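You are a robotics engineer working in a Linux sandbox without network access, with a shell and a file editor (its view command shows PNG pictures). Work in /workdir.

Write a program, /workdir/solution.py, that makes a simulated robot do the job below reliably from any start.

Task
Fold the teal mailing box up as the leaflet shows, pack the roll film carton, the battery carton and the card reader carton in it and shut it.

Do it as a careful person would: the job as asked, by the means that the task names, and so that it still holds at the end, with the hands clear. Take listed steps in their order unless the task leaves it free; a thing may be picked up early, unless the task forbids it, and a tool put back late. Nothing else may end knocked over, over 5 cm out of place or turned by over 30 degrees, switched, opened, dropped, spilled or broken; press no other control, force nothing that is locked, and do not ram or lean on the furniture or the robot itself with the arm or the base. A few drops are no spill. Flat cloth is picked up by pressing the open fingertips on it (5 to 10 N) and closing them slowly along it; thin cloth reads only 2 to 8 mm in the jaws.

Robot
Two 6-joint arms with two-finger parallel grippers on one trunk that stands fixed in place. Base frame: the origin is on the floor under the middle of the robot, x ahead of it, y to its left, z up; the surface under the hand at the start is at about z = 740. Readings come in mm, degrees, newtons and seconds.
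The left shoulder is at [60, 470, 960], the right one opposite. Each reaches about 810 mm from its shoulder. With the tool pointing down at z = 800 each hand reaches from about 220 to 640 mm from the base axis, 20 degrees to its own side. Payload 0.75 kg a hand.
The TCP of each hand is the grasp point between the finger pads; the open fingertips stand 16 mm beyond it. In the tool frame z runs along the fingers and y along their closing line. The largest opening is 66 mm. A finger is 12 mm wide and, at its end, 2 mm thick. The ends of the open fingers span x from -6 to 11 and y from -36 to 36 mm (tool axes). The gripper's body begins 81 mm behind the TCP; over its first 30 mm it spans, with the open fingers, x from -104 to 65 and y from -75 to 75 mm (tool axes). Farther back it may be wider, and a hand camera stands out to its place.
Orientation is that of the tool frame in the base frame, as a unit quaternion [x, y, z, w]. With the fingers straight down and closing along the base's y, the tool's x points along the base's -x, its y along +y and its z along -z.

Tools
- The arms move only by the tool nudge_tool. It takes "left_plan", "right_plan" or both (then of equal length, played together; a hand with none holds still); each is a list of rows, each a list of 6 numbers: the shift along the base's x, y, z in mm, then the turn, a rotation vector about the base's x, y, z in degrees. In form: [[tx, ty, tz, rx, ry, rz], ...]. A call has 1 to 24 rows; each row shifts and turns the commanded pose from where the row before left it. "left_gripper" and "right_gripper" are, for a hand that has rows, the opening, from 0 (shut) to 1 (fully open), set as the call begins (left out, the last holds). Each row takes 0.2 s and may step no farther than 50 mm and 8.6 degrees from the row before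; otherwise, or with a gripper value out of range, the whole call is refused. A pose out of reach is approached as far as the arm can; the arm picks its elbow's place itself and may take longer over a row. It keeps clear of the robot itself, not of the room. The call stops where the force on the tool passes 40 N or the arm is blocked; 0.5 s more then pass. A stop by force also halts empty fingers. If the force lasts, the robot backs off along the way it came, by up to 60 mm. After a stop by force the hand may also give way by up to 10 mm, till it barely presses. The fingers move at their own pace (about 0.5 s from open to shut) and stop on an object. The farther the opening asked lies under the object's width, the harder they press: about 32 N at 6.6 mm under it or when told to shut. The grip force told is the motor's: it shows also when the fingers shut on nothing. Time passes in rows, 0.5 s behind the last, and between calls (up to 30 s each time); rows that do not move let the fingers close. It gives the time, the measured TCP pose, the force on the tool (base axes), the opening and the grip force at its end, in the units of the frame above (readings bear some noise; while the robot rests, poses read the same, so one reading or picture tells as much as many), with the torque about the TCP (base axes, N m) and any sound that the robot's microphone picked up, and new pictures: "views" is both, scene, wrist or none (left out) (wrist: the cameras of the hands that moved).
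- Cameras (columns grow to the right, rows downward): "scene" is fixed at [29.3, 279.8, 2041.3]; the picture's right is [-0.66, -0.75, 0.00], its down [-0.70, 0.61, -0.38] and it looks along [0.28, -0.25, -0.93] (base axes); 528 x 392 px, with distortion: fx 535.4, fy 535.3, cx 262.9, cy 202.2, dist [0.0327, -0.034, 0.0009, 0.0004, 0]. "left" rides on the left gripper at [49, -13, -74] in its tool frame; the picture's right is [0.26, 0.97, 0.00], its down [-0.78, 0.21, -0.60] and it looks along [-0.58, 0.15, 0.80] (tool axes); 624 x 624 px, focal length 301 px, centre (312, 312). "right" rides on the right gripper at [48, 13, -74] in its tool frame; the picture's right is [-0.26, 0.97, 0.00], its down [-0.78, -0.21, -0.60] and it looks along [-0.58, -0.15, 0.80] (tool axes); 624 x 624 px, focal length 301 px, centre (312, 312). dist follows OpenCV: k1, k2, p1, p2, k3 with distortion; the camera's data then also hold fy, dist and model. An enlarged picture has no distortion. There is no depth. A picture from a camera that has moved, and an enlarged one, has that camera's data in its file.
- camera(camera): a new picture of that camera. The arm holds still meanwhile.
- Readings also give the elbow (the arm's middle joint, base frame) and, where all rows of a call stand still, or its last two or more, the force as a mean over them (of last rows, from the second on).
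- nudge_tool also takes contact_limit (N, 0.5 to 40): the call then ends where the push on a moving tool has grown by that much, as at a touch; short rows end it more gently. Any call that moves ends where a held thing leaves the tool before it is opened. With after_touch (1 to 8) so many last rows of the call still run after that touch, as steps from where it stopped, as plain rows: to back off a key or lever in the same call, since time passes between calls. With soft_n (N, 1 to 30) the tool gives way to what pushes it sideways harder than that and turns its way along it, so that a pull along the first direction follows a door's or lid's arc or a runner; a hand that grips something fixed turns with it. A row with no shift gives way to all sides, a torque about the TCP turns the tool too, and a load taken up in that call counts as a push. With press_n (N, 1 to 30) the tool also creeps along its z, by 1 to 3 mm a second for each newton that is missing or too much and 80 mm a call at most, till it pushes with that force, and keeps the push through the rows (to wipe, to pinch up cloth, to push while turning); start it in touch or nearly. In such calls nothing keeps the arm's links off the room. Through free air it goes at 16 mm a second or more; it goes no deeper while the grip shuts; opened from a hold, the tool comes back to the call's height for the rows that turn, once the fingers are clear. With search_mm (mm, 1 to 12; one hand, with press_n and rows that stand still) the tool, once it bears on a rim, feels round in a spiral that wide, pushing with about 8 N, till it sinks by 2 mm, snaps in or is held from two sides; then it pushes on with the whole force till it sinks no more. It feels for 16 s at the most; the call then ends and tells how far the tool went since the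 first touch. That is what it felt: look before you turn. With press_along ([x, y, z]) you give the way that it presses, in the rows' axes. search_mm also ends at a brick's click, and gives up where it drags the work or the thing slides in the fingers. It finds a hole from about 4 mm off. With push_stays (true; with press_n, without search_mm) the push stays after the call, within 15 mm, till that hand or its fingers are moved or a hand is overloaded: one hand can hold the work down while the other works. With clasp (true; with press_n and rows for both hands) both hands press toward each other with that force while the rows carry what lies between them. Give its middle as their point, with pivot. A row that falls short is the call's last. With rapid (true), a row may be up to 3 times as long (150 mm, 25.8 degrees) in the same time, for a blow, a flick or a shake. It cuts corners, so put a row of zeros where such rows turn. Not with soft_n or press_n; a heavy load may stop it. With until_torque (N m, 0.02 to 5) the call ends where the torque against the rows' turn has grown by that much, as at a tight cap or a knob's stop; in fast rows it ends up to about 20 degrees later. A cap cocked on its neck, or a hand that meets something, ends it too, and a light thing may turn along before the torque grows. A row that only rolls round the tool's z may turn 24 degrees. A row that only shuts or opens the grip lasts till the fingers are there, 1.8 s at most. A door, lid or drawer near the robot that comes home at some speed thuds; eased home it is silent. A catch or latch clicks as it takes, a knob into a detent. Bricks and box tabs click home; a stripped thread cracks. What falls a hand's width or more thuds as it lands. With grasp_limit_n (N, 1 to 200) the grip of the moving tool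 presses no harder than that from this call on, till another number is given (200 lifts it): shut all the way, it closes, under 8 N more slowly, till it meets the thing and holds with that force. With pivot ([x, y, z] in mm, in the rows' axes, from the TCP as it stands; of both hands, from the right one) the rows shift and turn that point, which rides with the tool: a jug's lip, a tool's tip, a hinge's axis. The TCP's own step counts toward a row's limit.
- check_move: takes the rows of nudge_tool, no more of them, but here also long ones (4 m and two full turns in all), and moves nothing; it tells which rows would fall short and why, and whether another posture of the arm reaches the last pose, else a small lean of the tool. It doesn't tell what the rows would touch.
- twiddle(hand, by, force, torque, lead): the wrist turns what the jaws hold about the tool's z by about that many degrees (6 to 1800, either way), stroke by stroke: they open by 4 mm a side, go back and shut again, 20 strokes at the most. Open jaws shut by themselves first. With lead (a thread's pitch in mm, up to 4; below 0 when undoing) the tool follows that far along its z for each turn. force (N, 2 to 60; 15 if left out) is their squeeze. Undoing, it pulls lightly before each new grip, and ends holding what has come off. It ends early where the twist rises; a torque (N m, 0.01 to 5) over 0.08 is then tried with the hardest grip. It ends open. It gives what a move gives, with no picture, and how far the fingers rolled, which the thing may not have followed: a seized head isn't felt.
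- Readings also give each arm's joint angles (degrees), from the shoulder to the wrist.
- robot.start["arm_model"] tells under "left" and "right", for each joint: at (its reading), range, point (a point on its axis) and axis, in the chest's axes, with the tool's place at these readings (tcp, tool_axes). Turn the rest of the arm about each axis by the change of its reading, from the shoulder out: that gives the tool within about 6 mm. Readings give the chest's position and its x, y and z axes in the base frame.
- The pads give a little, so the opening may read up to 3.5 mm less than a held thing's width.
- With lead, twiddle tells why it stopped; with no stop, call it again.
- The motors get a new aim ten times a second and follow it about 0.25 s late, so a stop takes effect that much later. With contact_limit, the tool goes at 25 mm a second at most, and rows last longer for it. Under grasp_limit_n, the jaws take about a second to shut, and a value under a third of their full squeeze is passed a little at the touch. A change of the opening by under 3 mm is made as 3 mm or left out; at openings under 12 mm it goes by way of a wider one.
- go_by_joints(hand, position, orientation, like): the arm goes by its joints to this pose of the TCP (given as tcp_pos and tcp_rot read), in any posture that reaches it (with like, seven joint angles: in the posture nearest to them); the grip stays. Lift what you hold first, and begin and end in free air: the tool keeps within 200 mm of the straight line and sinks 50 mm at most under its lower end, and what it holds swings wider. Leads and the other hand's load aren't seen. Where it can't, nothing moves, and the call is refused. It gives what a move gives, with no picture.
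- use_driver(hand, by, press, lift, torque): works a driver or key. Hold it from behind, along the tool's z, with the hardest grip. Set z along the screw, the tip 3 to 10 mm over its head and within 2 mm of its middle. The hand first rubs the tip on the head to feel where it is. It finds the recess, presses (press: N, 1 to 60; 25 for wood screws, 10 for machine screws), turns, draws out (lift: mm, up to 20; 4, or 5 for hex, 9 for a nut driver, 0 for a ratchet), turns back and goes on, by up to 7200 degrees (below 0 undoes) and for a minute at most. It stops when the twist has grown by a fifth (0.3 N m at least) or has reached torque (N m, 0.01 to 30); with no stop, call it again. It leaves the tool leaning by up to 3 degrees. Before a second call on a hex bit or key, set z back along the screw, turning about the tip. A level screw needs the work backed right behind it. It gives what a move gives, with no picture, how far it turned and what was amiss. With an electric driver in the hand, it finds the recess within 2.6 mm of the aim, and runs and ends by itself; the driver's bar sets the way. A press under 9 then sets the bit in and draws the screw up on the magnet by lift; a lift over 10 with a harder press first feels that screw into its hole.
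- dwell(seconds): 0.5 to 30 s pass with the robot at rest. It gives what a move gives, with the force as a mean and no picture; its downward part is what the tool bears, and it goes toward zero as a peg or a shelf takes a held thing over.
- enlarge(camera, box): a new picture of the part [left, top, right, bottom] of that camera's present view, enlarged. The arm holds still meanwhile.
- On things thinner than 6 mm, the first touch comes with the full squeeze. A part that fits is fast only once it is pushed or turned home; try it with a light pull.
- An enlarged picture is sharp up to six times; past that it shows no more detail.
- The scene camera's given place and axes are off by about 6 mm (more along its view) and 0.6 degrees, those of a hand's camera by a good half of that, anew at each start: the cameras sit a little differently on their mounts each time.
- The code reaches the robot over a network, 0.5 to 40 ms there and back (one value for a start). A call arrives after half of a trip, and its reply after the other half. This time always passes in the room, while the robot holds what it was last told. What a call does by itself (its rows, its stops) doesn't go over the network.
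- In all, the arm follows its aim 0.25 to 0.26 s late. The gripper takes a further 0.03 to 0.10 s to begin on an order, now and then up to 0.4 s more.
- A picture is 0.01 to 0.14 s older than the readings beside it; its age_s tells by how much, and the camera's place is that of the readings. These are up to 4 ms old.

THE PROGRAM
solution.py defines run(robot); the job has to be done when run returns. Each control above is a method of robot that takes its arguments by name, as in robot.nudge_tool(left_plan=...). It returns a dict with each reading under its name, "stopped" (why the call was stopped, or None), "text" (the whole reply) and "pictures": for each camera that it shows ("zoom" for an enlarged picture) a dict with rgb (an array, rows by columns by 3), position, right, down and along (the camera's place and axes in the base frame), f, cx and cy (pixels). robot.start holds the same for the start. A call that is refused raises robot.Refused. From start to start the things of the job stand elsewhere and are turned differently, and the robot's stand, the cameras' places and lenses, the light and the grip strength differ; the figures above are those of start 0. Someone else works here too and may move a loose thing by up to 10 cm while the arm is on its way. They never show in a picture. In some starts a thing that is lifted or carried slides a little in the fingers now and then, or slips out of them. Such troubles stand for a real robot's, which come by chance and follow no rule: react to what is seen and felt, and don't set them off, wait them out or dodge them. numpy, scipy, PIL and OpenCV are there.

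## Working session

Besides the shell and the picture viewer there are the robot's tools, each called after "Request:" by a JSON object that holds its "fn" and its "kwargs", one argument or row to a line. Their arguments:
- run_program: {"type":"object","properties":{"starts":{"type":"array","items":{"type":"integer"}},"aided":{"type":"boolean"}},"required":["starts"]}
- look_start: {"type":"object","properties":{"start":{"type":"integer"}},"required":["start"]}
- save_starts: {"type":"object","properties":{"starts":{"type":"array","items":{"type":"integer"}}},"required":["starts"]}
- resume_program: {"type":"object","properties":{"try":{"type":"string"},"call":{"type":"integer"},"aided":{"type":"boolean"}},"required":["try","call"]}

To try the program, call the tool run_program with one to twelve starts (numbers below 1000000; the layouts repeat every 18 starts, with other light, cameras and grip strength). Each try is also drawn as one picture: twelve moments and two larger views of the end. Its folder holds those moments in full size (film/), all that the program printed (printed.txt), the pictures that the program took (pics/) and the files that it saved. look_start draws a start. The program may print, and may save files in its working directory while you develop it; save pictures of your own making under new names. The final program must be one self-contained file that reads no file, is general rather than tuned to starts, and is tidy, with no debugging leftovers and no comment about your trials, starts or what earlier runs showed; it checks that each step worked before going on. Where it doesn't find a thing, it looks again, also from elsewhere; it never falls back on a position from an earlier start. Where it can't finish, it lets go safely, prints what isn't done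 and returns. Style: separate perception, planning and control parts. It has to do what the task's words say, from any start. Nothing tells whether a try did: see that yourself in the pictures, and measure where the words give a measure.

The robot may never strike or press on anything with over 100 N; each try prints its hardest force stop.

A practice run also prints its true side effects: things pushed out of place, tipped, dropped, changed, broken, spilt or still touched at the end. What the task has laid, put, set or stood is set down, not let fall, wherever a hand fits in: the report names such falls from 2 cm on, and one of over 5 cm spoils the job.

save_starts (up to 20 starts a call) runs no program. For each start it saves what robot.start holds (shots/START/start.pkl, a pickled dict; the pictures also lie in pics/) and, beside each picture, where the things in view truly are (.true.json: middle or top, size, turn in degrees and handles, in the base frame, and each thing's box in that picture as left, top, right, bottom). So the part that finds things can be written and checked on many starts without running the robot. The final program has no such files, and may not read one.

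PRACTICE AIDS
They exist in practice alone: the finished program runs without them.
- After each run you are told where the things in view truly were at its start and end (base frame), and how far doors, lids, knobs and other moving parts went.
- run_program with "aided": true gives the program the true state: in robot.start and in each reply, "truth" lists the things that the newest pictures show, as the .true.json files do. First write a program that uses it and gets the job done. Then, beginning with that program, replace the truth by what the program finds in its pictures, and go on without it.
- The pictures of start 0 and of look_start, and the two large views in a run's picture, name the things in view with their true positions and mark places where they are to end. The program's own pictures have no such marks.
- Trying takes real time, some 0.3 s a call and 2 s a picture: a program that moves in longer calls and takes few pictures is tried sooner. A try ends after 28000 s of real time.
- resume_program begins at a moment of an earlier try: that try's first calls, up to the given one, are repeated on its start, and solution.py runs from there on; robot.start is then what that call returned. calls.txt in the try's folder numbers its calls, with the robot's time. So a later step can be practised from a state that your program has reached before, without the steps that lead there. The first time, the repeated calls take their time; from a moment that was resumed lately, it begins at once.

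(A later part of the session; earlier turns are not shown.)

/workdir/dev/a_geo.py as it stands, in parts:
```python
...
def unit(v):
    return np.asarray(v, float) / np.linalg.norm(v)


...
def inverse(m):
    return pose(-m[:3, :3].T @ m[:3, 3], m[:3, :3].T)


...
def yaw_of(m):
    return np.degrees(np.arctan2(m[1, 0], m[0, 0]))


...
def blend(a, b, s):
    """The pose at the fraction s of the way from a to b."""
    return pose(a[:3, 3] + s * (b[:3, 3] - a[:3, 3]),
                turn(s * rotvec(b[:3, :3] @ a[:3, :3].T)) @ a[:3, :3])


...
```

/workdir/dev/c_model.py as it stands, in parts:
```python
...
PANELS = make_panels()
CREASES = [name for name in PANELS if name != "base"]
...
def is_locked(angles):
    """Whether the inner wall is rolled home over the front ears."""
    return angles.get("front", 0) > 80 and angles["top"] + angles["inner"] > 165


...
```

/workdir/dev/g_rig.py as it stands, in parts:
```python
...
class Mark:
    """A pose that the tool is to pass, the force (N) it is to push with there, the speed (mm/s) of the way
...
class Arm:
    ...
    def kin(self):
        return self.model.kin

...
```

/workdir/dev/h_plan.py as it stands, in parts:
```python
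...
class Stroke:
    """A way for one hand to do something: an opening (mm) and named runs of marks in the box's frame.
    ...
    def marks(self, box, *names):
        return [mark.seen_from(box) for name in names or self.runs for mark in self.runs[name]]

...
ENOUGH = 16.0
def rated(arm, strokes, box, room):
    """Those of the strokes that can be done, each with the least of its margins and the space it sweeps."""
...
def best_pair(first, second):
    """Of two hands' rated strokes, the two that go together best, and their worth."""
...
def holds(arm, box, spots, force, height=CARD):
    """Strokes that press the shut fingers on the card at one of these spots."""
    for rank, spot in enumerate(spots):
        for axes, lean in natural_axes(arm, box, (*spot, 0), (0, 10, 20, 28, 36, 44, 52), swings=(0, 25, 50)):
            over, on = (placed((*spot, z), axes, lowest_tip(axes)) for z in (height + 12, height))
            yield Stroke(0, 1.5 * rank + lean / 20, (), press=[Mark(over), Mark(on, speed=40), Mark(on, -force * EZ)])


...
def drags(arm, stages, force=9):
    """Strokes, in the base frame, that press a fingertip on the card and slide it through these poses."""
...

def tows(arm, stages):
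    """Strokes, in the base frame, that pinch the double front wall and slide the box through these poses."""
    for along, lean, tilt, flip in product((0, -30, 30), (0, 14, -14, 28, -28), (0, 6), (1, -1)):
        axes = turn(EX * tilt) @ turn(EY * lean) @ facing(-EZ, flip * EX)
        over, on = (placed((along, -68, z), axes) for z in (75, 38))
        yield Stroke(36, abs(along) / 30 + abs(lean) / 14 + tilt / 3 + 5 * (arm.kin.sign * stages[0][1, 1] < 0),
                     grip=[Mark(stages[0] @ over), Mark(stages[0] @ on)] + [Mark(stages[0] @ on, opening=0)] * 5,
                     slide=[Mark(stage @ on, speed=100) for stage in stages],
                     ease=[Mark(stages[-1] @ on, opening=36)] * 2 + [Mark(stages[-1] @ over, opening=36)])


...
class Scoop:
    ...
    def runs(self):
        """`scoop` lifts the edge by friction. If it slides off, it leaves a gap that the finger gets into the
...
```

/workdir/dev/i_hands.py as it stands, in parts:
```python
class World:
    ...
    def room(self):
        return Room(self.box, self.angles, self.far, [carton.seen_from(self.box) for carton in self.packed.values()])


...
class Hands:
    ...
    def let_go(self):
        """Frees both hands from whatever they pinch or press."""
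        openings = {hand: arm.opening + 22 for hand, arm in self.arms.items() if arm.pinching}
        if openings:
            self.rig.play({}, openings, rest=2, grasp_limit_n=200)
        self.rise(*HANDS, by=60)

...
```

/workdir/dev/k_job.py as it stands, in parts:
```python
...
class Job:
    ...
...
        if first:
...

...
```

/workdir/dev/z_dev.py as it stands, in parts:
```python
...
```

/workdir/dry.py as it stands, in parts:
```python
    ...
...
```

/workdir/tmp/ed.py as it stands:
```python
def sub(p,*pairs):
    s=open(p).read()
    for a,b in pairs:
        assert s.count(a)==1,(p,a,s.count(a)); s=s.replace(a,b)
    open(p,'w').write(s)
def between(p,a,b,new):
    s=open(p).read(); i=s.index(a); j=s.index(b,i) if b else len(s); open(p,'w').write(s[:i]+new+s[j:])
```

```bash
                self.view_from_above("right", vec(*point), 240)
            found.append(find_carton(*view, name, low, high, [table + BOARD], anyhow, shunned))
            if found[-1].clearness > 0.42:
                break
        return max(found, key=lambda carton: carton.clearness)

    def find_below(self, hand, carton, levels):
        """The carton as the hand's camera sees it near where it is expected; None if it doesn't show."""
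        middle = carton.place[:2, 3]
        seen = find_carton(*self.hand_view(hand), carton.name, middle - 45, middle + 45, levels,
                           turned_over=carton.size[2] != CARTONS[carton.name][2])
        return seen if seen.clearness > 0.4 else None

    def find_in_hand(self, hand, carton, grip):
        """The tool's pose in the frame of the carton that it holds."""
        picture, _ = self.hand_view(hand)
        camera = grip @ self.arms[hand].model.mount
        colour = carton_colour(picture, carton.name, picture.f / np.linalg.norm(camera[:3, 3]))
        seen = max((fit_carton(picture, camera, colour, carton.name, carton.size, 0.0, vec(x, 0, 0)) for x in (-10, 0, 10)),
                   key=lambda seen: seen.clearness)
        return seen
E
cat > dev/k_job.py <<'E'
WORDS = dict(sideL="left side wall", sideR="right side wall", earFL="left front ear", earFR="right front ear",
             earBL="left back ear", earBR="right back ear", wingL="left wing", wingR="right wing", flap="lid flap")
FRONT = ("front", "top", "inner")


class Job:
    """The steps of the job, and their order."""

    TRIES = 5
    GRACE = 3.0

    def __init__(self, robot):
        self.rig, self.world = Rig(robot), World()
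        self.hands = Hands(self.rig, self.world)
        self.eyes = Eyes(self.rig, self.hands, self.world)
        self.arms = self.rig.arms
        self.tries, self.shunned = Counter(), []

    def steps(self):
        """Each step: its name, by how much (degrees or mm) it isn't done, where the box has to lie for it
        (x, y, yaw), what does it, and the creases or the carton that this works on."""
        a = self.world.angles

        def fold(name, least, station, action, verb="folding"):
            return f"{verb} the {WORDS[name]}", least - a[name], station, action, (name,)

        if not is_locked(a):
            far, near, front = (395, 155, 7), (315, 172, 0), (310, 110, -8)
            yield fold("sideR", 50, (308, 155, 7), self.fold_side)
            yield fold("sideL", 50, far, self.fold_side)
            for side, station in (("L", far), ("R", near)):
                yield fold("earF" + side, 64, station, self.fold_ear)
                yield fold("earB" + side, 60, station, self.fold_ear)
                yield fold("side" + side, 65, station, self.stand_side, "standing")
            end = on_inner_wall(*(a[name] for name in FRONT), 52.1)[0]
            yield "raising the front wall", 18 - end[2], near, self.raise_front, FRONT
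            yield "creasing the inner wall", 44 - a["top"] - a["inner"], front, self.crease_inner, FRONT
            yield "locking the inner wall", np.inf, front, self.roll_front, FRONT
        station = 330, 43, 0
        if a["back"] < 12:
            yield fold("wingR", 87, (335, 50, 10), self.fold_wing)
            yield fold("wingL", 87, (345, 60, -20), self.fold_wing)
            yield fold("flap", 45, station, self.fold_flap)
            yield fold("earBR", 87, station, self.fold_ear, "squaring")
            yield fold("earBL", 87, station, self.fold_ear, "squaring")
        yield "raising the back wall", 18 - a["back"], station, self.raise_lid, ("back", "lid")
        for name in CARTONS:
            yield f"packing the {name} carton", 0 if name in self.world.packed else np.inf, station, self.pack, (name,)
        yield "shutting the lid", 0 if is_shut(a) else np.inf, station, self.shut, COVER

    def open_steps(self):
        """The steps that aren't done. One that has been tried may fall a little short."""
        return [step for step in self.steps() if step[1] > self.GRACE * min(self.tries[step[0]], 3)]

    def work(self):
        self.eyes.survey()
        while steps := self.open_steps():
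            what, _, station, action, things = steps[0]
            if self.tries[what] >= self.TRIES:
                return
            self.bring(flat_pose(*station, self.world.box[2, 3]), exactly=self.tries[what] > 0)
            self.tries[what] += 1
            self.attempt(what, action, *things)

    def attempt(self, what, action, *things):
        """Does one thing, frees the hands if it goes wrong, and looks what has come of it."""
        try:
            action(*things)
        except (Trouble, self.rig.robot.Refused) as trouble:
            print(f"While {what}: {trouble}")
            self.hands.let_go()
        self.eyes.look(*(thing for thing in things if isinstance(thing, str) and thing in CREASES))

    def bring(self, station, exactly):
        """Slides the box to where a step needs it."""
        for _ in range(9):
            shift = inverse(self.world.box) @ station
            if max(np.linalg.norm(shift[:2, 3]) / 12, abs(yaw_of(shift)) / 6) < (0.6 if exactly else 1):
                return
            self.attempt("sliding the box", self.tow if is_locked(self.world.angles) else self.drag,
                         next_stage(self.world.box, station))

    def hold(self, hand, stroke, first=True):
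        self.hands.reach(hand, stroke)
        if first:
            self.eyes.confirm()
        self.hands.perform(hand, stroke)

    def drag(self, goal):
        """Slides the card over the table under the fingertips of both hands."""
        world, hands, stages = self.world, self.hands, stages_between(self.world.box, goal)
        choices = [rated(arm, drags(arm, stages), np.eye(4), world.room()) for arm in self.arms.values()]
        worth, *strokes = best_pair(*choices)
        if worth == -np.inf:
            raise Trouble("the hands can't slide the card")
        strokes = dict(zip(HANDS, strokes))
        for hand, stroke in strokes.items():
            hands.reach(hand, stroke.seen_from(inverse(world.box)))
        self.eyes.confirm()
        for run in ("press", "slide"):
            self.rig.play({hand: self.arms[hand].line(stroke.marks(np.eye(4), run)) for hand, stroke in strokes.items()},
                          rest=1)
        world.box = goal
        for _ in range(3):
            lags = {hand: (arm.aimed_tool - arm.tool)[:3, 3] * (1, 1, 0) for hand, arm in self.arms.items()}
            if max(map(np.linalg.norm, lags.values())) < 3:
                break
            self.rig.play({hand: [(arm.aim, arm.push + np.clip(0.7 * lags[hand], -6, 6))]
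                           for hand, arm in self.arms.items()}, rest=1)
        hands.rise(*HANDS)

    def tow(self, goal):
        """Slides the box over the table by its front wall."""
        world, hands, stages = self.world, self.hands, stages_between(self.world.box, goal)
        hand, stroke = hands.team(lambda arm: (stroke.seen_from(inverse(world.box)) for stroke in tows(arm, stages)))
        hands.reach(hand, stroke)
        self.eyes.confirm()
        hands.perform(hand, stroke, "grip", grasp_limit_n=14)
        hands.perform(hand, stroke, "slide", rest=1)
        hands.perform(hand, stroke, "ease", grasp_limit_n=200)
        world.box = goal

    def held_down(self, strokes, spots, force=26):
        """Lets one hand press the card on the table at one of the spots and brings the other to the start of one
        of its strokes. Gives that hand and stroke."""
        hand, stroke, holding = self.hands.team(strokes, self.hands.holding(spots, force))
        self.hold(other(hand), holding)
        self.hands.reach(hand, stroke)
        return hand, stroke

    def fold_over(self, hand, stroke, **resting):
        """Presses a crease, lets it spring back and lifts both hands off."""
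        self.world.creased.update(resting)
        self.hands.perform(hand, stroke, "fold", rest=1)
        self.hands.perform(hand, stroke, "ease")
        self.world.expect(**resting)
        self.hands.rise(*HANDS)

    def get_under(self, hand, stroke):
        """Scoops at a panel's edge till its weight shows on the finger."""
        arm = self.arms[hand]
        free = arm.opening
        for attempt in range(4):
            self.hands.perform(hand, stroke, "scoop", rest=1)
            if attempt and arm.opening > free + 0.6:
                return
            self.hands.perform(hand, stroke, "back")
        raise Trouble("the finger doesn't get under the card")

    def fold_side(self, name):
        angles = self.world.angles
        strokes = scoops if angles[name] < 16 else refolds
        hand, stroke = self.held_down(lambda arm: strokes(angles, name, 53.3, (0, -25, 25, -45, 45), 150),
                                      [(0, -45), (0, 45), (40 if name == "sideL" else -40, -45)])
        self.world.creased.add(name)
        if strokes is scoops:
            self.get_under(hand, stroke)
        self.fold_over(hand, stroke, **{name: 68.0})

    def fold_ear(self, name):
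        world, end = self.world, -1 if name[3] == "F" else 1
        spots = [(0, -end * 45), (0, -end * 100), (0, end * 100), (0, end * 150)]
        if is_locked(world.angles):
            spots = list(product((0, -35, 35), (0, -20)))
        hand, stroke = self.held_down(lambda arm: ear_pushes(arm, world.box, world.angles, name), spots, 20)
        self.fold_over(hand, stroke, **{name: 92.0 if is_locked(world.angles) else 72.0})

    def stand_side(self, name):
        world = self.world
        hand, stroke = self.held_down(lambda arm: side_pushes(arm, world.box, world.angles, name),
                                      [(0, 100), (0, -100), (0, 160), (0, -150)], 20)
        self.fold_over(hand, stroke, **{name: 68.0})

    def raise_front(self, *creases):
        deepest = 40 + 8 * self.tries["raising the front wall"]
        hand, stroke = self.held_down(lambda arm: inner_scoops(self.world.angles, deepest),
                                      [(0, 20), (0, 40), (-30, 45), (30, 45)])
        self.world.creased.update(creases)
        self.hands.perform(hand, stroke, "scoop")
        self.fold_over(hand, stroke, front=10.0, top=12.0)

    def crease_inner(self, *_):
        hand, stroke = self.held_down(lambda arm: inner_creasings(self.world.angles), [(0, 20), (0, 35), (0, 100)])
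        self.hands.perform(hand, stroke, "press")
        self.fold_over(hand, stroke, front=8.0, top=14.0, inner=38.0)

    def roll_front(self, *_):
        """One hand stands the front wall up and tips the inner wall over. The other presses the side walls upright,
        so that their ears get under it. Then the wall is rolled down and pinched."""
        world, hands, spots = self.world, self.hands, [(0, 30), (-15, 40), (0, 50)]
        hand, stroke, holding, *presses = hands.team(
            lambda arm: rolls(world.angles, 32), hands.holding(spots),
            *(lambda arm, name=name: ear_presses(world.angles, name) for name in ("earBL", "earBR")))
        helper = other(hand)
        self.hold(helper, holding)
        hands.reach(hand, stroke)
        hands.perform(hand, stroke, "tip")
        world.expect(front=88.0, top=25.0, inner=65.0, earFL=110.0, earFR=110.0)
        hands.rise(helper, by=30)
        for press, side in zip(presses, "LR"):
            hands.reach(helper, press)
            hands.perform(helper, press)
            world.expect(**{"side" + side: 88.0, "earF" + side: 90.0})
            hands.rise(helper, by=30)
        holdings = holds(self.arms[helper], world.box, spots + [(0, 100)], 26)
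        self.hold(helper, hands.beside(helper, holdings, stroke, "roll", "pinch"), first=False)
        for mark in stroke.marks(world.box, "roll"):
            hands.move(hand, mark, openings={hand: mark.opening}, rest=1)
        hands.perform(hand, stroke, "pinch")
        world.expect(front=90.0, top=50.0, inner=115.0)
        hands.rise(helper, by=30)
        self.seat_tabs(hand)
        hands.rise(helper, by=30)
        hands.perform(hand, stroke, "ease")
        world.expect(**LOCKED)
        hands.rise(*HANDS)

    def seat_tabs(self, hand):
        """With the double wall lightly pinched by one hand, both press it down till its tabs are in their slots."""
        hands, helper = self.hands, other(hand)
        press = hands.beside(helper, strip_presses())
        hands.lean_on(hand, -4 * EZ, rest=4, openings={hand: 0}, grasp_limit_n=14)
        self.hold(helper, press, first=False)
        for force in (17, 24, 31):
            hands.lean_on(helper, -force * EZ)
        for force, squeeze in ((8, 10), (16, 10), (25, 10), (15, 7)):
            hands.lean_on(hand, -force * EZ, rest=3, openings={hand: 0}, grasp_limit_n=squeeze)
        hands.lean_on(hand, NO_PUSH, openings={hand: 20}, grasp_limit_n=200)

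    def lever(self, name, length, places, deepest):
        angles, hands = self.world.angles, self.hands
        strokes = levers if angles[name] < 20 else refolds
        hand, stroke = self.held_down(lambda arm: strokes(angles, name, length, places, deepest),
                                      [(0, 40), (0, 20), (0, 0)])
        self.world.creased.add(name)
        if strokes is levers:
            hands.perform(hand, stroke, "press")
            hands.perform(hand, stroke, "pinch", grasp_limit_n=15)
            hands.perform(hand, stroke, "lift")
            hands.perform(hand, stroke, "back", grasp_limit_n=200)
        self.fold_over(hand, stroke, **{name: 0.59 * (deepest - 16)})

    def fold_wing(self, name):
        self.lever(name, 45, np.sign(PANELS[name][2][1]) * vec(207, 195), 172)

    def fold_flap(self, name):
        self.lever(name, 44.5, (0, -30, 30), 108)

    def raise_lid(self, *creases):
        hand, stroke = self.held_down(lambda arm: lid_lifts(self.world.angles), [(0, 20), (0, 0)], 15)
        self.world.creased.update(creases)
        self.hands.perform(hand, stroke)
        self.world.expect(back=26.0)
        self.hands.rise(*HANDS, by=30)

    def plan_carry(self, carton):
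        """The hand, its grip and the carton's place in the box, all in the base frame."""
        world, room = self.world, self.world.room()
        places = packing_places(carton, world.packed.values())
        for place, hand in product(islice(places, 6), HANDS[::-1]):
            worth, *carry = best_carry(self.arms[hand], carton, world.box @ place, room)
            if worth > -np.inf:
                return hand, *carry
        raise Trouble("no hand can take the carton to the box")

    def hover_over(self, name):
        """Finds a carton and brings a hand over it. Gives the carton and how it is to be carried."""
        fallen, table = self.tries[f"packing the {name} carton"] > 1, self.world.box[2, 3]
        carton = self.eyes.find(name, fallen, self.shunned)
        for _ in range(3):
            hand, grip, goal = self.plan_carry(carton)
            self.hands.travel(hand, pose(HOVER * EZ) @ carton.place @ grip, carton.size[1] + 24)
            seen = self.eyes.find_below(hand, carton, [table + BOARD] + [table + CARD] * fallen)
            if seen is None:
                self.shunned = self.shunned[-1:] + [carton.place[:2, 3]]
                raise Trouble("the carton isn't where it was seen")
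            shift = inverse(carton.place) @ seen.place
            carton = seen.seen_from(turn_about(seen.place[:3, 3], EZ * 180 * round(yaw_of(shift) / 180)))
            if np.linalg.norm(shift[:2, 3]) < 12 and abs(wrap(yaw_of(shift), 180)) < 10:
                return carton, hand, grip, goal
        raise Trouble("the carton doesn't stay in one place")

    def pick(self, hand, carton, grip):
        """Feels for what the carton lies on, grips the carton and lifts it. Gives the tool's pose in its frame."""
        hands, arm, table = self.hands, self.arms[hand], self.world.box[2, 3]

        def lowest():
            return apply(arm.tool, finger_points(round(arm.opening)))[:, 2].min()

        def lower(level, speed):
            tool = carton.place @ grip
            tool[2, 3] += level - apply(tool, finger_points(round(arm.opening)))[:, 2].min()
            hands.move(hand, Mark(tool, speed=speed), rest=1)

        hands.move(hand, Mark(pose(45 * EZ) @ carton.place @ grip))
        lower(table + BOARD + 7, 80)
        if lowest() > table + BOARD + 14:
            raise Trouble("a finger has landed on something")
        lower(table - 2, 40)
        support = lowest()
        lower(support + 3, 60)
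        self.rig.play({}, {hand: 0}, rest=4, grasp_limit_n=18)
        if abs(arm.opening - carton.size[1]) > 6:
            raise Trouble("the carton isn't in the fingers")
        held = inverse(pose((support - carton.place[2, 3]) * EZ) @ carton.place) @ arm.tool
        held[1, 3] = grip[1, 3]
        hands.move(hand, Mark(pose(25 * EZ) @ arm.aimed_tool, speed=80), carrying=True)
        return held

    def put(self, hand, carton, held, place):
        """Carries the carton to a place, sets it down there and lets go."""
        hands, arm = self.hands, self.arms[hand]
        above = pose(HOVER * EZ) @ place @ held
        self.rig.play({hand: route(arm, above, round(arm.opening), self.world.room(), None, lowest=95)}, carrying=True)
        self.eyes.find_in_hand(hand, carton, held)
        if arm.opening < carton.size[1] - 8:
            raise Trouble("the carton has slipped out")
        hands.move(hand, Mark(pose(15 * EZ) @ place @ held, speed=100), Mark(place @ held, -3 * EZ, 40), rest=1, carrying=True)
        self.rig.play({}, {hand: carton.size[1] + 9}, rest=2, grasp_limit_n=200)
        hands.move(hand, Mark(place @ held), Mark(above, speed=100))

    def pack(self, name):
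        world = self.world
        carton, hand, grip, goal = self.hover_over(name)
        if not (self.tries[f"packing the {name} carton"] > 2 and is_packed(carton.seen_from(inverse(world.box)))):
            held = self.pick(hand, carton, grip)
            try:
                self.put(hand, carton, held, goal)
            except Trouble:
                if self.arms[hand].opening > carton.size[1] - 8 and self.arms[hand].pinching:
                    self.put(hand, carton, held, carton.place)
                raise
            carton = self.eyes.find_below(hand, Carton(name, goal, carton.size, 1.0), [goal[2, 3]])
        if carton is None or not is_packed(carton.seen_from(inverse(world.box))):
            raise Trouble("the carton doesn't lie where it was to go")
        world.packed[name] = carton.seen_from(inverse(world.box))
        self.shunned = []

    def shut(self, *creases):
        world, hands = self.world, self.hands
        world.creased.update(creases)
        if world.angles["back"] + world.angles["lid"] > 155:
            hand, stroke = hands.team(lambda arm: lid_presses(world.angles))
            self.hold(hand, stroke)
        else:
            hand, stroke, flap = hands.team(lambda arm: lid_pushes(world.angles), lambda arm: flap_pushes(world.angles))
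            helper = other(hand)
            hands.reach(helper, flap)
            self.eyes.confirm()
            hands.perform(helper, flap, "press")
            hands.reach(hand, stroke)
            hands.perform(hand, stroke, "lift", "fold")
            hands.perform(helper, flap, "take", rest=1)
            hands.perform(hand, stroke, "prop", "brace")
            for run in ("fold", "tuck", "shut", "ease"):
                hands.perform(helper, flap, run, rest=1)
            hands.perform(hand, stroke, "ease")
        world.expect(**SHUT)
        hands.rise(*HANDS, by=40)
        hands.withdraw()
        self.rig.call("dwell", seconds=5)


def run(robot):
    job = Job(robot)
    try:
        job.work()
    except (Trouble, robot.Refused) as trouble:
        print("Stopped:", trouble)
        with suppress(Trouble, robot.Refused):
            job.hands.let_go()
            job.hands.withdraw()
    left = [step[0] for step in job.open_steps()]
    print("Not done: " + ", ".join(left) if left else "The box is folded, packed and shut.")
E
python3 - <<'E'
exec(open('tmp/ed.py').read())
sub('dev/a_geo.py',("from functools","from contextlib import suppress\nfrom functools"),("groupby, product","groupby, islice, product"))
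sub('dev/e_find.py',("Returns the arms' models, the blank's pose and each sighting's misfit.","Returns the arms' models and the blank's pose."),("    return *unpack(x), np.linalg.norm(misfits(x), axis=1)","    return unpack(x)"))
sub('dev/g_rig.py',("self.opening, self.force, self.push = 66.0, np.zeros(3), np.zeros(3)","self.opening, self.asked_opening, self.push = 66.0, 66.0, NO_PUSH"),
("""        self.opening, self.force = reply[self.hand + "_opening"], np.array(reply[self.hand + "_force"])""","""        self.opening = reply[self.hand + "_opening"]"""),
("""    @property
    def stance(self):""","""    @property
    def pinching(self):
        return self.opening > self.asked_opening + 1.2

    @property
    def stance(self):"""),
("""                    arguments[hand + "_gripper"] = min(openings[hand] / 66.0, 1.0)
""","""                    self.arms[hand].asked_opening = min(openings[hand], 66.0)
                    arguments[hand + "_gripper"] = self.arms[hand].asked_opening / 66.0
"""))
sub('dev/h_plan.py',("other, lowest=0):","other, lowest=0, forced=False):"),("    which it comes down on.\"\"\"","    which it comes down on. If `forced`, the best path is taken however tight it is.\"\"\""),
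("    if best[0] < -2:","    if best[1] is None or best[0] < -2 and not forced:"),
("HOLD = vec(73, 53)\n","HOLD = vec(73, 53)\nHOVER = 78.0\n"),("for z in (78, 0)]","for z in (HOVER, 0)]"),
("def drags(arm",'''def next_stage(box, station):
    """Where to slide the box next on its way to a station. A blank that has to turn far does so about its middle,
    where there is room for that, and by no more than the fingertips can follow at one go."""
    left = yaw_of(inverse(box) @ station)
    if abs(left) < 50:
        return station
    yaw = yaw_of(box) + left / np.ceil(abs(left) / 42)
    return flat_pose(378, 175, yaw, box[2, 3]) @ pose((0, -58, 0))


def stages_between(box, goal):
    shift = inverse(box) @ goal
    steps = int((np.linalg.norm(shift[:2, 3]) + 2.5 * abs(yaw_of(shift))) / 15) + 1
    return [blend(box, goal, s) for s in np.linspace(0, 1, steps + 1)]


def drags(arm'''),
("    side = np.sign(along)\n    for lean, tilt in product((0, 12, -12, 24, -24), (15, 24)):\n        def at(y, z, push=(0, 0), opening=64):\n            axes = turn(EX * (4 + (tilt - 4) * opening / 64)) @ turn(EY * lean * opening / 64) @ np.diag([-side, side, -1.0])\n            return Mark(placed((along, y, z), axes, lowest_tip(axes, max(opening, 9), side))",
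 "    for lean, tilt in product((0, 12, -12, 24, -24), (15, 24)):\n        def at(y, z, push=(0, 0), opening=64):\n            axes = turn(EX * (4 + (tilt - 4) * opening / 64)) @ turn(EY * lean * opening / 64) @ np.diag([-1.0, 1, -1])\n            return Mark(placed((along, y, z), axes, lowest_tip(axes, max(opening, 9)))"))
E
cat > dev/z_dev.py <<'E'
import pickle,time,base64,os,traceback,builtins
np.set_printoptions(precision=1,suppress=True,linewidth=220)
LOG=open('log.txt','w'); CALLS=[]; JOB=[None]; BASE=[0]; TRUTH={}; T0=time.time()
def log(*a): builtins.print(*a,file=LOG,flush=True)
def print(*a): builtins.print(*a); log('PRINT',*a)
SHORT={'left side':'sideL','right side':'sideR','left front ear':'earFL','right front ear':'earFR','left back ear':'earBL','right back ear':'earBR','front wall':'front','wall top':'top','inner wall':'inner','back wall':'back','lid':'lid','lid flap':'flap','left lid wing':'wingL','right lid wing':'wingR'}
def truth(): return {t['name'].replace('teal mailing box','').strip():t for t in JOB[0].rig.reply.get('truth',[])}
def tstr():
    T=truth()
    s=('T '+' '.join('%.0f'%v for v in (*T['']['centre'][:2],T['']['yaw']))+(f"/{T['']['tilt']}" if T['']['tilt'] else '') if '' in T else 'T')
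    return s+' '+' '.join(f"{SHORT[n]}={t['now']:.0f}" for n,t in sorted(T.items()) if n in SHORT and abs(t['now'])>1.5)
def ncall(): return len(CALLS)+BASE[0]
def astr(a): return ' '.join(f'{k}={v:.0f}' for k,v in a.items() if abs(v)>2)
def tipstr(h):
    job=JOB[0]; a=job.arms[h]; B=job.world.box; p=apply(inverse(B)@a.tool,(3,0,16)); w=apply(inverse(B)@a.aimed_tool,(3,0,16))
    f=lambda v:' '.join('%.0f'%x for x in v)
    return f"{h[0].upper()}[{f(p)}] e[{f(p-w)}] F[{f(vec(*job.rig.reply[h+'_force'])@B[:3,:3])}] o{a.opening:.1f}"
TAG=['']
_call=Rig.call
def call(self,name,**kw):
    r=_call(self,name,**kw)
    CALLS.append((name,kw,{k:(v if k!='pictures' else {c:{a:(b if a!='rgb' else cv2.imencode('.png',b)[1]) for a,b in p.items()} for c,p in v.items()}) for k,v in r.items()},{h:(a.sent,a.wanted,a.heading,a.model.errors) for h,a in self.arms.items()}))
    if name in('nudge_tool','go_by_joints','dwell') and not os.environ.get('DRY'):
        for l in r['text'].split('\n'):
            if not l.startswith(('t:','left_','right_','chest','left joints','right joints')): log(f'  #{ncall()} !!',l[:160])
        if name=='nudge_tool' and TAG[0] not in('travel','withdraw','survey','rise'): log(f'  #{ncall()}',TAG[0],*[tipstr(h) for h in HANDS if h+'_plan' in kw],tstr())
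    return r
Rig.call=call
def tagged(cls,name,label=None):
    f=getattr(cls,name)
    def g(self,*a,**k):
        old=TAG[0]; TAG[0]=label(*a) if label else name
        try: return f(self,*a,**k)
        finally: TAG[0]=old
    setattr(cls,name,g)
for n in('travel','withdraw','rise','lean_on'): tagged(Hands,n)
tagged(Eyes,'survey'); tagged(Hands,'perform',lambda h,s,*r:'+'.join(r or s.runs))
for n in('pick','put','drag','roll_front'): tagged(Job,n)
def after(owner,name,note):
    f=owner[name] if isinstance(owner,dict) else getattr(owner,name)
    def g(*a,**k):
        r=f(*a,**k); note(r,*a); return r
    owner.__setitem__(name,g) if isinstance(owner,dict) else setattr(owner,name,g)
def show(fit,*a):
    c,b,an=fit.state(); os.makedirs('fits',exist_ok=True)
    log(f'  #{ncall()} fit {fit.share():.2f} as {astray(fit.picture,c,b,an):.2f} box',b[:2,3],round(yaw_of(b),1),astr(an),'|',tstr())
    cv2.imwrite(f'fits/{ncall():03d}.jpg',draw_fit(fit)); pickle.dump((a[1:],CALLS[-1][2].get('pictures')),open(f'fits/{ncall():03d}.pkl','wb'))
def cstr(c,*a):
    if c is None: return log(f'  #{ncall()} carton None')
    t=truth().get(c.name+' carton'); log(f'  #{ncall()} carton',c.name,c.place[:3,3],round(yaw_of(c.place),1),c.size[1],'c%.2f'%c.clearness,'| T',t and (t['centre'],t['yaw'],t.get('tilt')))
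G=globals()
after(G,'best_fit',show); after(G,'find_carton',cstr); after(Eyes,'find_in_hand',cstr)
after(G,'best_team',lambda r,*a:log('  worth %.1f'%r[0]) if r[0]>-np.inf else None)
after(G,'calibrate',lambda r,s,b:log('  calib',len(s),r[1][:3,3],round(yaw_of(r[1]),1),tstr()))
after(G,'astray',lambda r,*a:log(f'  #{ncall()} astray %.2f'%r) if r>0.15 else None)
_attempt=Job.attempt
def attempt(self,what,action,*things):
    checkpoint(self,ncall()); log(f"== #{ncall()} t={self.rig.reply['t']:.0f} real={time.time()-T0:.0f}",what,self.tries[what],*[(t[:2,3],round(yaw_of(t))) for t in things if not isinstance(t,str)])
    if STOP and STOP(self,what): raise SystemExit
    _attempt(self,what,action,*things)
Job.attempt=attempt; STOP=None
def checkpoint(job,name):
    os.makedirs('ck',exist_ok=True); w=dict(job.world.__dict__); w['packed']={k:c.__dict__ for k,c in w['packed'].items()}
    scene=dict(job.rig.robot.start['pictures']['scene']); scene['rgb']=np.zeros(scene['rgb'].shape[:2]+(0,),'u1')
    arms={h:{**{k:v for k,v in a.__dict__.items() if k not in('model','told')},'errors':a.model.errors} for h,a in job.arms.items()}
    pickle.dump(dict(n=ncall(),world=w,arms=arms,scene=scene,cam=job.eyes.scene,tries=dict(job.tries),parked=job.hands.parked),open(f'ck/{name:03d}.pkl','wb'))
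def restore(robot,blob):
    st=pickle.loads(base64.b64decode(blob)); BASE[0]=st['n']; robot.start.setdefault('pictures',{})['scene']=st['scene']
    job=Job.__new__(Job); job.rig=Rig.__new__(Rig); job.rig.robot=robot; job.arms=job.rig.arms={h:Arm(h) for h in HANDS}; job.rig.reply=robot.start
    job.world=World(); job.world.__dict__.update(st['world']); job.world.packed={k:Carton(**c) for k,c in job.world.packed.items()}
    job.hands=Hands(job.rig,job.world); job.hands.parked=st['parked']
    job.eyes=Eyes.__new__(Eyes); job.eyes.__dict__.update(rig=job.rig,hands=job.hands,world=job.world,arms=job.arms,scene=st['cam'],survey=lambda:None)
    job.tries=Counter({k:min(v,1) for k,v in st['tries'].items()} if KEEP else {}); job.shunned=[]
    for h,a in st['arms'].items(): job.arms[h].model=ArmModel(h,a.pop('errors')); job.arms[h].__dict__.update(a)
    return job
KEEP=False
_run=run; _Job=Job
def run(robot):
    job=JOB[0]=restore(robot,BLOB) if 'BLOB' in G else _Job(robot)
    G['Job']=lambda r:job
    try: main(job) if 'main' in G else _run(robot)
    except SystemExit: pass
    except Exception: log(traceback.format_exc()); builtins.print(traceback.format_exc()[-600:])
    finally: pickle.dump(CALLS,open('log.pkl','wb')); log('end real s',round(time.time()-T0),'t',job.rig.reply['t'],dict(job.tries))
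E
cat > mk.sh <<'E'
#!/bin/bash
# usage: mk.sh [extra.py|-] [checkpoint.pkl]   (dev build)
cd /workdir/dev; cat [a-y]_*.py viz.py z_dev.py > ../solution.py
if [ -n "$1" ] && [ "$1" != - ]; then cat "$1" >> ../solution.py; fi
if [ -n "$2" ]; then echo "BLOB='$(base64 -w0 /workdir/runs/$2)'" >> ../solution.py; fi
python3 -m py_compile ../solution.py
E
cat > dry.py <<'E'
# dry run of the whole job with a perfect robot and no pictures: python3 dry.py LAYOUT...
import os,sys,json,glob; os.environ['DRY']='1'
os.makedirs('/workdir/tmp/dry',exist_ok=True); os.chdir('/workdir/tmp/dry')
src=open('/workdir/solution.py').read()
for s in sys.argv[1:]:
    exec(src)
    st=pickle.load(open(f'/workdir/shots/{s}/start.pkl','rb'))
    TT={t['name']:t for t in json.load(open(glob.glob(f'/workdir/shots/{s}/pics/*scene.true.json')[0]))['things']}
    class R:
        start=st
        class Refused(Exception): pass
    N=[0]; T=[0]
    def _call(self,name,**kw):
        for h,a in self.arms.items():
            a.readings=a.wanted if a.wanted is not None else a.readings
            if h+'_gripper' in kw: a.opening=kw[h+'_gripper']*66 or W[0]
        N[0]+=1; T[0]+=0.5+0.2*len(kw.get('left_plan') or kw.get('right_plan') or []); self.reply=dict(stopped=None,text='',pictures={},t=T[0]); return self.reply
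    W=[0]
    def survey(self):
        for h in HANDS: self.rig.jump(h,self.hands.parked[h])
        t=TT['teal mailing box']; self.world.box=flat_pose(*t['centre'][:2],t['yaw'],740); self.world.far=max(490,self.world.corners()[:,0].max()-30)
    def find(self,n,*a):
        t=TT[n+' carton']; W[0]=CARTONS[n][1]; return Carton(n,flat_pose(*t['centre'][:2],t['yaw'],748),CARTONS[n],1)
    def look(self,*a): W[0]=0; self.hands.withdraw()
    Eyes.survey=survey; Eyes.look=look; Eyes.confirm=lambda s:None; Eyes.find=find; Eyes.find_below=lambda s,h,c,l:c; Eyes.find_in_hand=lambda s,h,c,g:g
    Job.get_under=lambda self,h,s:self.hands.perform(h,s,'scoop')
    exec(os.environ.get('PRE',''))
    run(R()); builtins.print(s,'calls',N[0],'sim s',round(T[0]),'real',round(time.time()-T0),' '.join(l.split()[1] if l.startswith('  worth') else '|'+l.split()[-2][:5] for l in open('log.txt') if l.startswith(('  worth','=='))))
E
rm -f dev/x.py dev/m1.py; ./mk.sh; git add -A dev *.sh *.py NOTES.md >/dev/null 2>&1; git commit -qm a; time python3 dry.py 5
```

```text
While sliding the box: the hands can't slide the card
While sliding the box: the hands can't slide the card
While sliding the box: the hands can't slide the card
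While sliding the box: the hands can't slide the card
While sliding the box: the hands can't slide the card
While sliding the box: the hands can't slide the card
While sliding the box: the hands can't slide the card
While sliding the box: the hands can't slide the card
While sliding the box: the hands can't slide the card
While folding the right front ear: the hands find no way to share the work
While sliding the box: the hands can't slide the card
While sliding the box: the hands can't slide the card
While sliding the box: the hands can't slide the card
While sliding the box: the hands can't slide the card
While sliding the box: the hands can't slide the card
While sliding the box: the hands can't slide the card
While sliding the box: the hands can't slide the card
While sliding the box: the hands can't slide the card
While sliding the box: the hands can't slide the card
While folding the right front ear: the hands find no way to share the work
While sliding the box: the hands can't slide the card
While sliding the box: the hands can't slide the card
While sliding the box: the hands can't slide the card
While sliding the box: the hands can't slide the card
While sliding the box: the hands can't slide the card
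While sliding the box: the hands can't slide the card
While sliding the box: the hands can't slide the card
While sliding the box: the hands can't slide the card
While sliding the box: the hands can't slide the card
While folding the right front ear: the hands find no way to share the work
While sliding the box: the hands can't slide the card
While sliding the box: the hands can't slide the card
While sliding the box: the hands can't slide the card
While sliding the box: the hands can't slide the card
While sliding the box: the hands can't slide the card
While sliding the box: the hands can't slide the card
While sliding the box: the hands can't slide the card
While sliding the box: the hands can't slide the card
While sliding the box: the hands can't slide the card
While folding the right front ear: the hands find no way to share the work
While sliding the box: the hands can't slide the card
While sliding the box: the hands can't slide the card
While sliding the box: the hands can't slide the card
While sliding the box: the hands can't slide the card
While sliding the box: the hands can't slide the card
While sliding the box: the hands can't slide the card
While sliding the box: the hands can't slide the card
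While sliding the box: the hands can't slide the card
While sliding the box: the hands can't slide the card
While folding the right front ear: the hands find no way to share the work
Not done: folding the right front ear, folding the right back ear, raising the front wall, creasing the inner wall, locking the inner wall, folding the right wing, folding the left wing, folding the lid flap, squaring the right back ear, squaring the left back ear, raising the back wall, packing the roll film carton, packing the battery carton, packing the card reader carton, shutting the lid
5 calls 149 sim s 247 real 64 |155.] |wall 12.1 |155.] |wall -0.6 4.8 |ear -10.0 9.4 |ear 6.1 |172.] |172.] |172.] |172.] |172.] |172.] |172.] |172.] |172.] |ear |172.] |172.] |172.] |172.] |172.] |172.] |172.] |172.] |172.] |ear |172.] |172.] |172.] |172.] |172.] |172.] |172.] |172.] |172.] |ear |172.] |172.] |172.] |172.] |172.] |172.] |172.] |172.] |172.] |ear |172.] |172.] |172.] |172.] |172.] |172.] |172.] |172.] |172.] |earbash: git: command not found

real	1m5.213s
user	1m5.138s
sys	0m0.116s
```

```bash
cd /workdir; python3 - <<'E'
exec(open('tmp/ed.py').read())
between('dev/h_plan.py','def drags(arm','def tows(','''def drags(arm, stages, room, force=9):
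    """Strokes, in the base frame, that press a fingertip on the card and slide it through these poses."""
    box = stages[0]
    own = -arm.kin.sign * stages[len(stages) // 2][1, :2]
    spots = [np.clip((0, 40) + radius * own, (-65, -100), (65, 200)) for radius in (85, 135, 45)]
    for margin, stroke, _ in rated(arm, holds(arm, box, spots, force), box, room):
        last = stroke.runs["press"][-1]
        way = [(stage @ last.tool)[:3, 3] for stage in stages]
        pull = 0.8 * force * unit(way[-1] - way[0] + 1e-6)
        yield Stroke(0, stroke.cost + (ENOUGH - margin) / 2, moves=PANELS, press=stroke.marks(box),
                     slide=[Mark(stage @ last.tool, last.push + pull) for stage in stages])


''')
sub('dev/h_plan.py',("+ 5 * (arm.kin.sign * stages[0][1, 1] < 0),\n","+ 5 * (arm.kin.sign * stages[0][1, 1] < 0),\n                     moves=PANELS,\n"))
sub('dev/k_job.py',("choices = [rated(arm, drags(arm, stages), np.eye(4), world.room()) for arm in self.arms.values()]\n        worth, *strokes = best_pair(*choices)",
 "room = world.room()\n        worth, *strokes = best_pair(*(rated(arm, drags(arm, stages, room), np.eye(4), room) for arm in self.arms.values()))"))
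between('dev/k_job.py','    def attempt(self','    def hold(self','''    def attempt(self, what, action, *things):
        """Does one thing, frees the hands if it goes wrong, and looks what has come of it."""
        went_through = True
        try:
            action(*things)
        except (Trouble, self.rig.robot.Refused) as trouble:
            print(f"While {what}: {trouble}")
            went_through = False
            self.hands.let_go()
        self.eyes.look(*(thing for thing in things if isinstance(thing, str) and thing in CREASES))
        return went_through

    def bring(self, station, exactly):
        """Slides the box to where a step needs it, in shorter goes if that fails."""
        world, share = self.world, 1.0
        for _ in range(10):
            shift = inverse(world.box) @ station
            if max(np.linalg.norm(shift[:2, 3]) / 12, abs(yaw_of(shift)) / 6) < (0.6 if exactly else 1) or share < 0.2:
                return
            goal = blend(world.box, next_stage(world.box, station), share)
            slid = self.attempt("sliding the box", self.tow if is_locked(world.angles) else self.drag, goal)
            share = 1.0 if slid else share / 2

''')
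sub('dev/z_dev.py',("    _attempt(self,what,action,*things)","    return _attempt(self,what,action,*things)"))
E
./mk.sh; sed -i "s#/workdir/tmp/dry'#/workdir/tmp/dry'+sys.argv[1]#g" dry.py; (python3 dry.py 5 2>&1 | uniq | cut -c1-900) & (python3 dry.py 15 2>&1 | uniq | cut -c1-900); wait
```

```text
The box is folded, packed and shut.
5 calls 276 sim s 688 real 55 |155.] |wall 12.1 |155.] |wall -0.6 4.8 |ear -10.0 9.4 |ear 6.1 |172.] |ear 6.7 |ear 10.7 |wall 16.0 |110.] |wall 12.1 |wall 8.9 |50.]) 9.6 14.0 |wing 8.6 |60.]) 9.6 16.0 |wing 9.9 |43.]) 10.1 16.0 |flap 12.3 |ear 3.5 |ear -1.1 |wall 10.4 |carto |carto |carto |lid 15.0
The box is folded, packed and shut.
15 calls 313 sim s 787 real 61 |222.7 |195.6 |161.2 |131.6 |155.] |wall 12.1 |155.] |wall -0.6 4.8 |ear -10.0 9.4 |ear 6.1 |172.] |ear 6.7 |ear 10.7 |wall 16.0 |110.] |wall 12.1 |wall 8.9 |50.]) 9.6 14.0 |wing 8.6 |60.]) 9.6 16.0 |wing 9.9 |43.]) 10.1 16.0 |flap 12.3 |ear 3.5 |ear -1.1 |wall 10.4 |carto |carto |carto |lid 15.0
```

```bash
cd /workdir
cp -r dev old/dev_ctx8a; (python3 dry.py 0 1 2 3 4 6 7 8 9 10 11 12 13 14 16 17 > tmp/dry_all.txt 2>&1 &)
```

```text
(no output)
```

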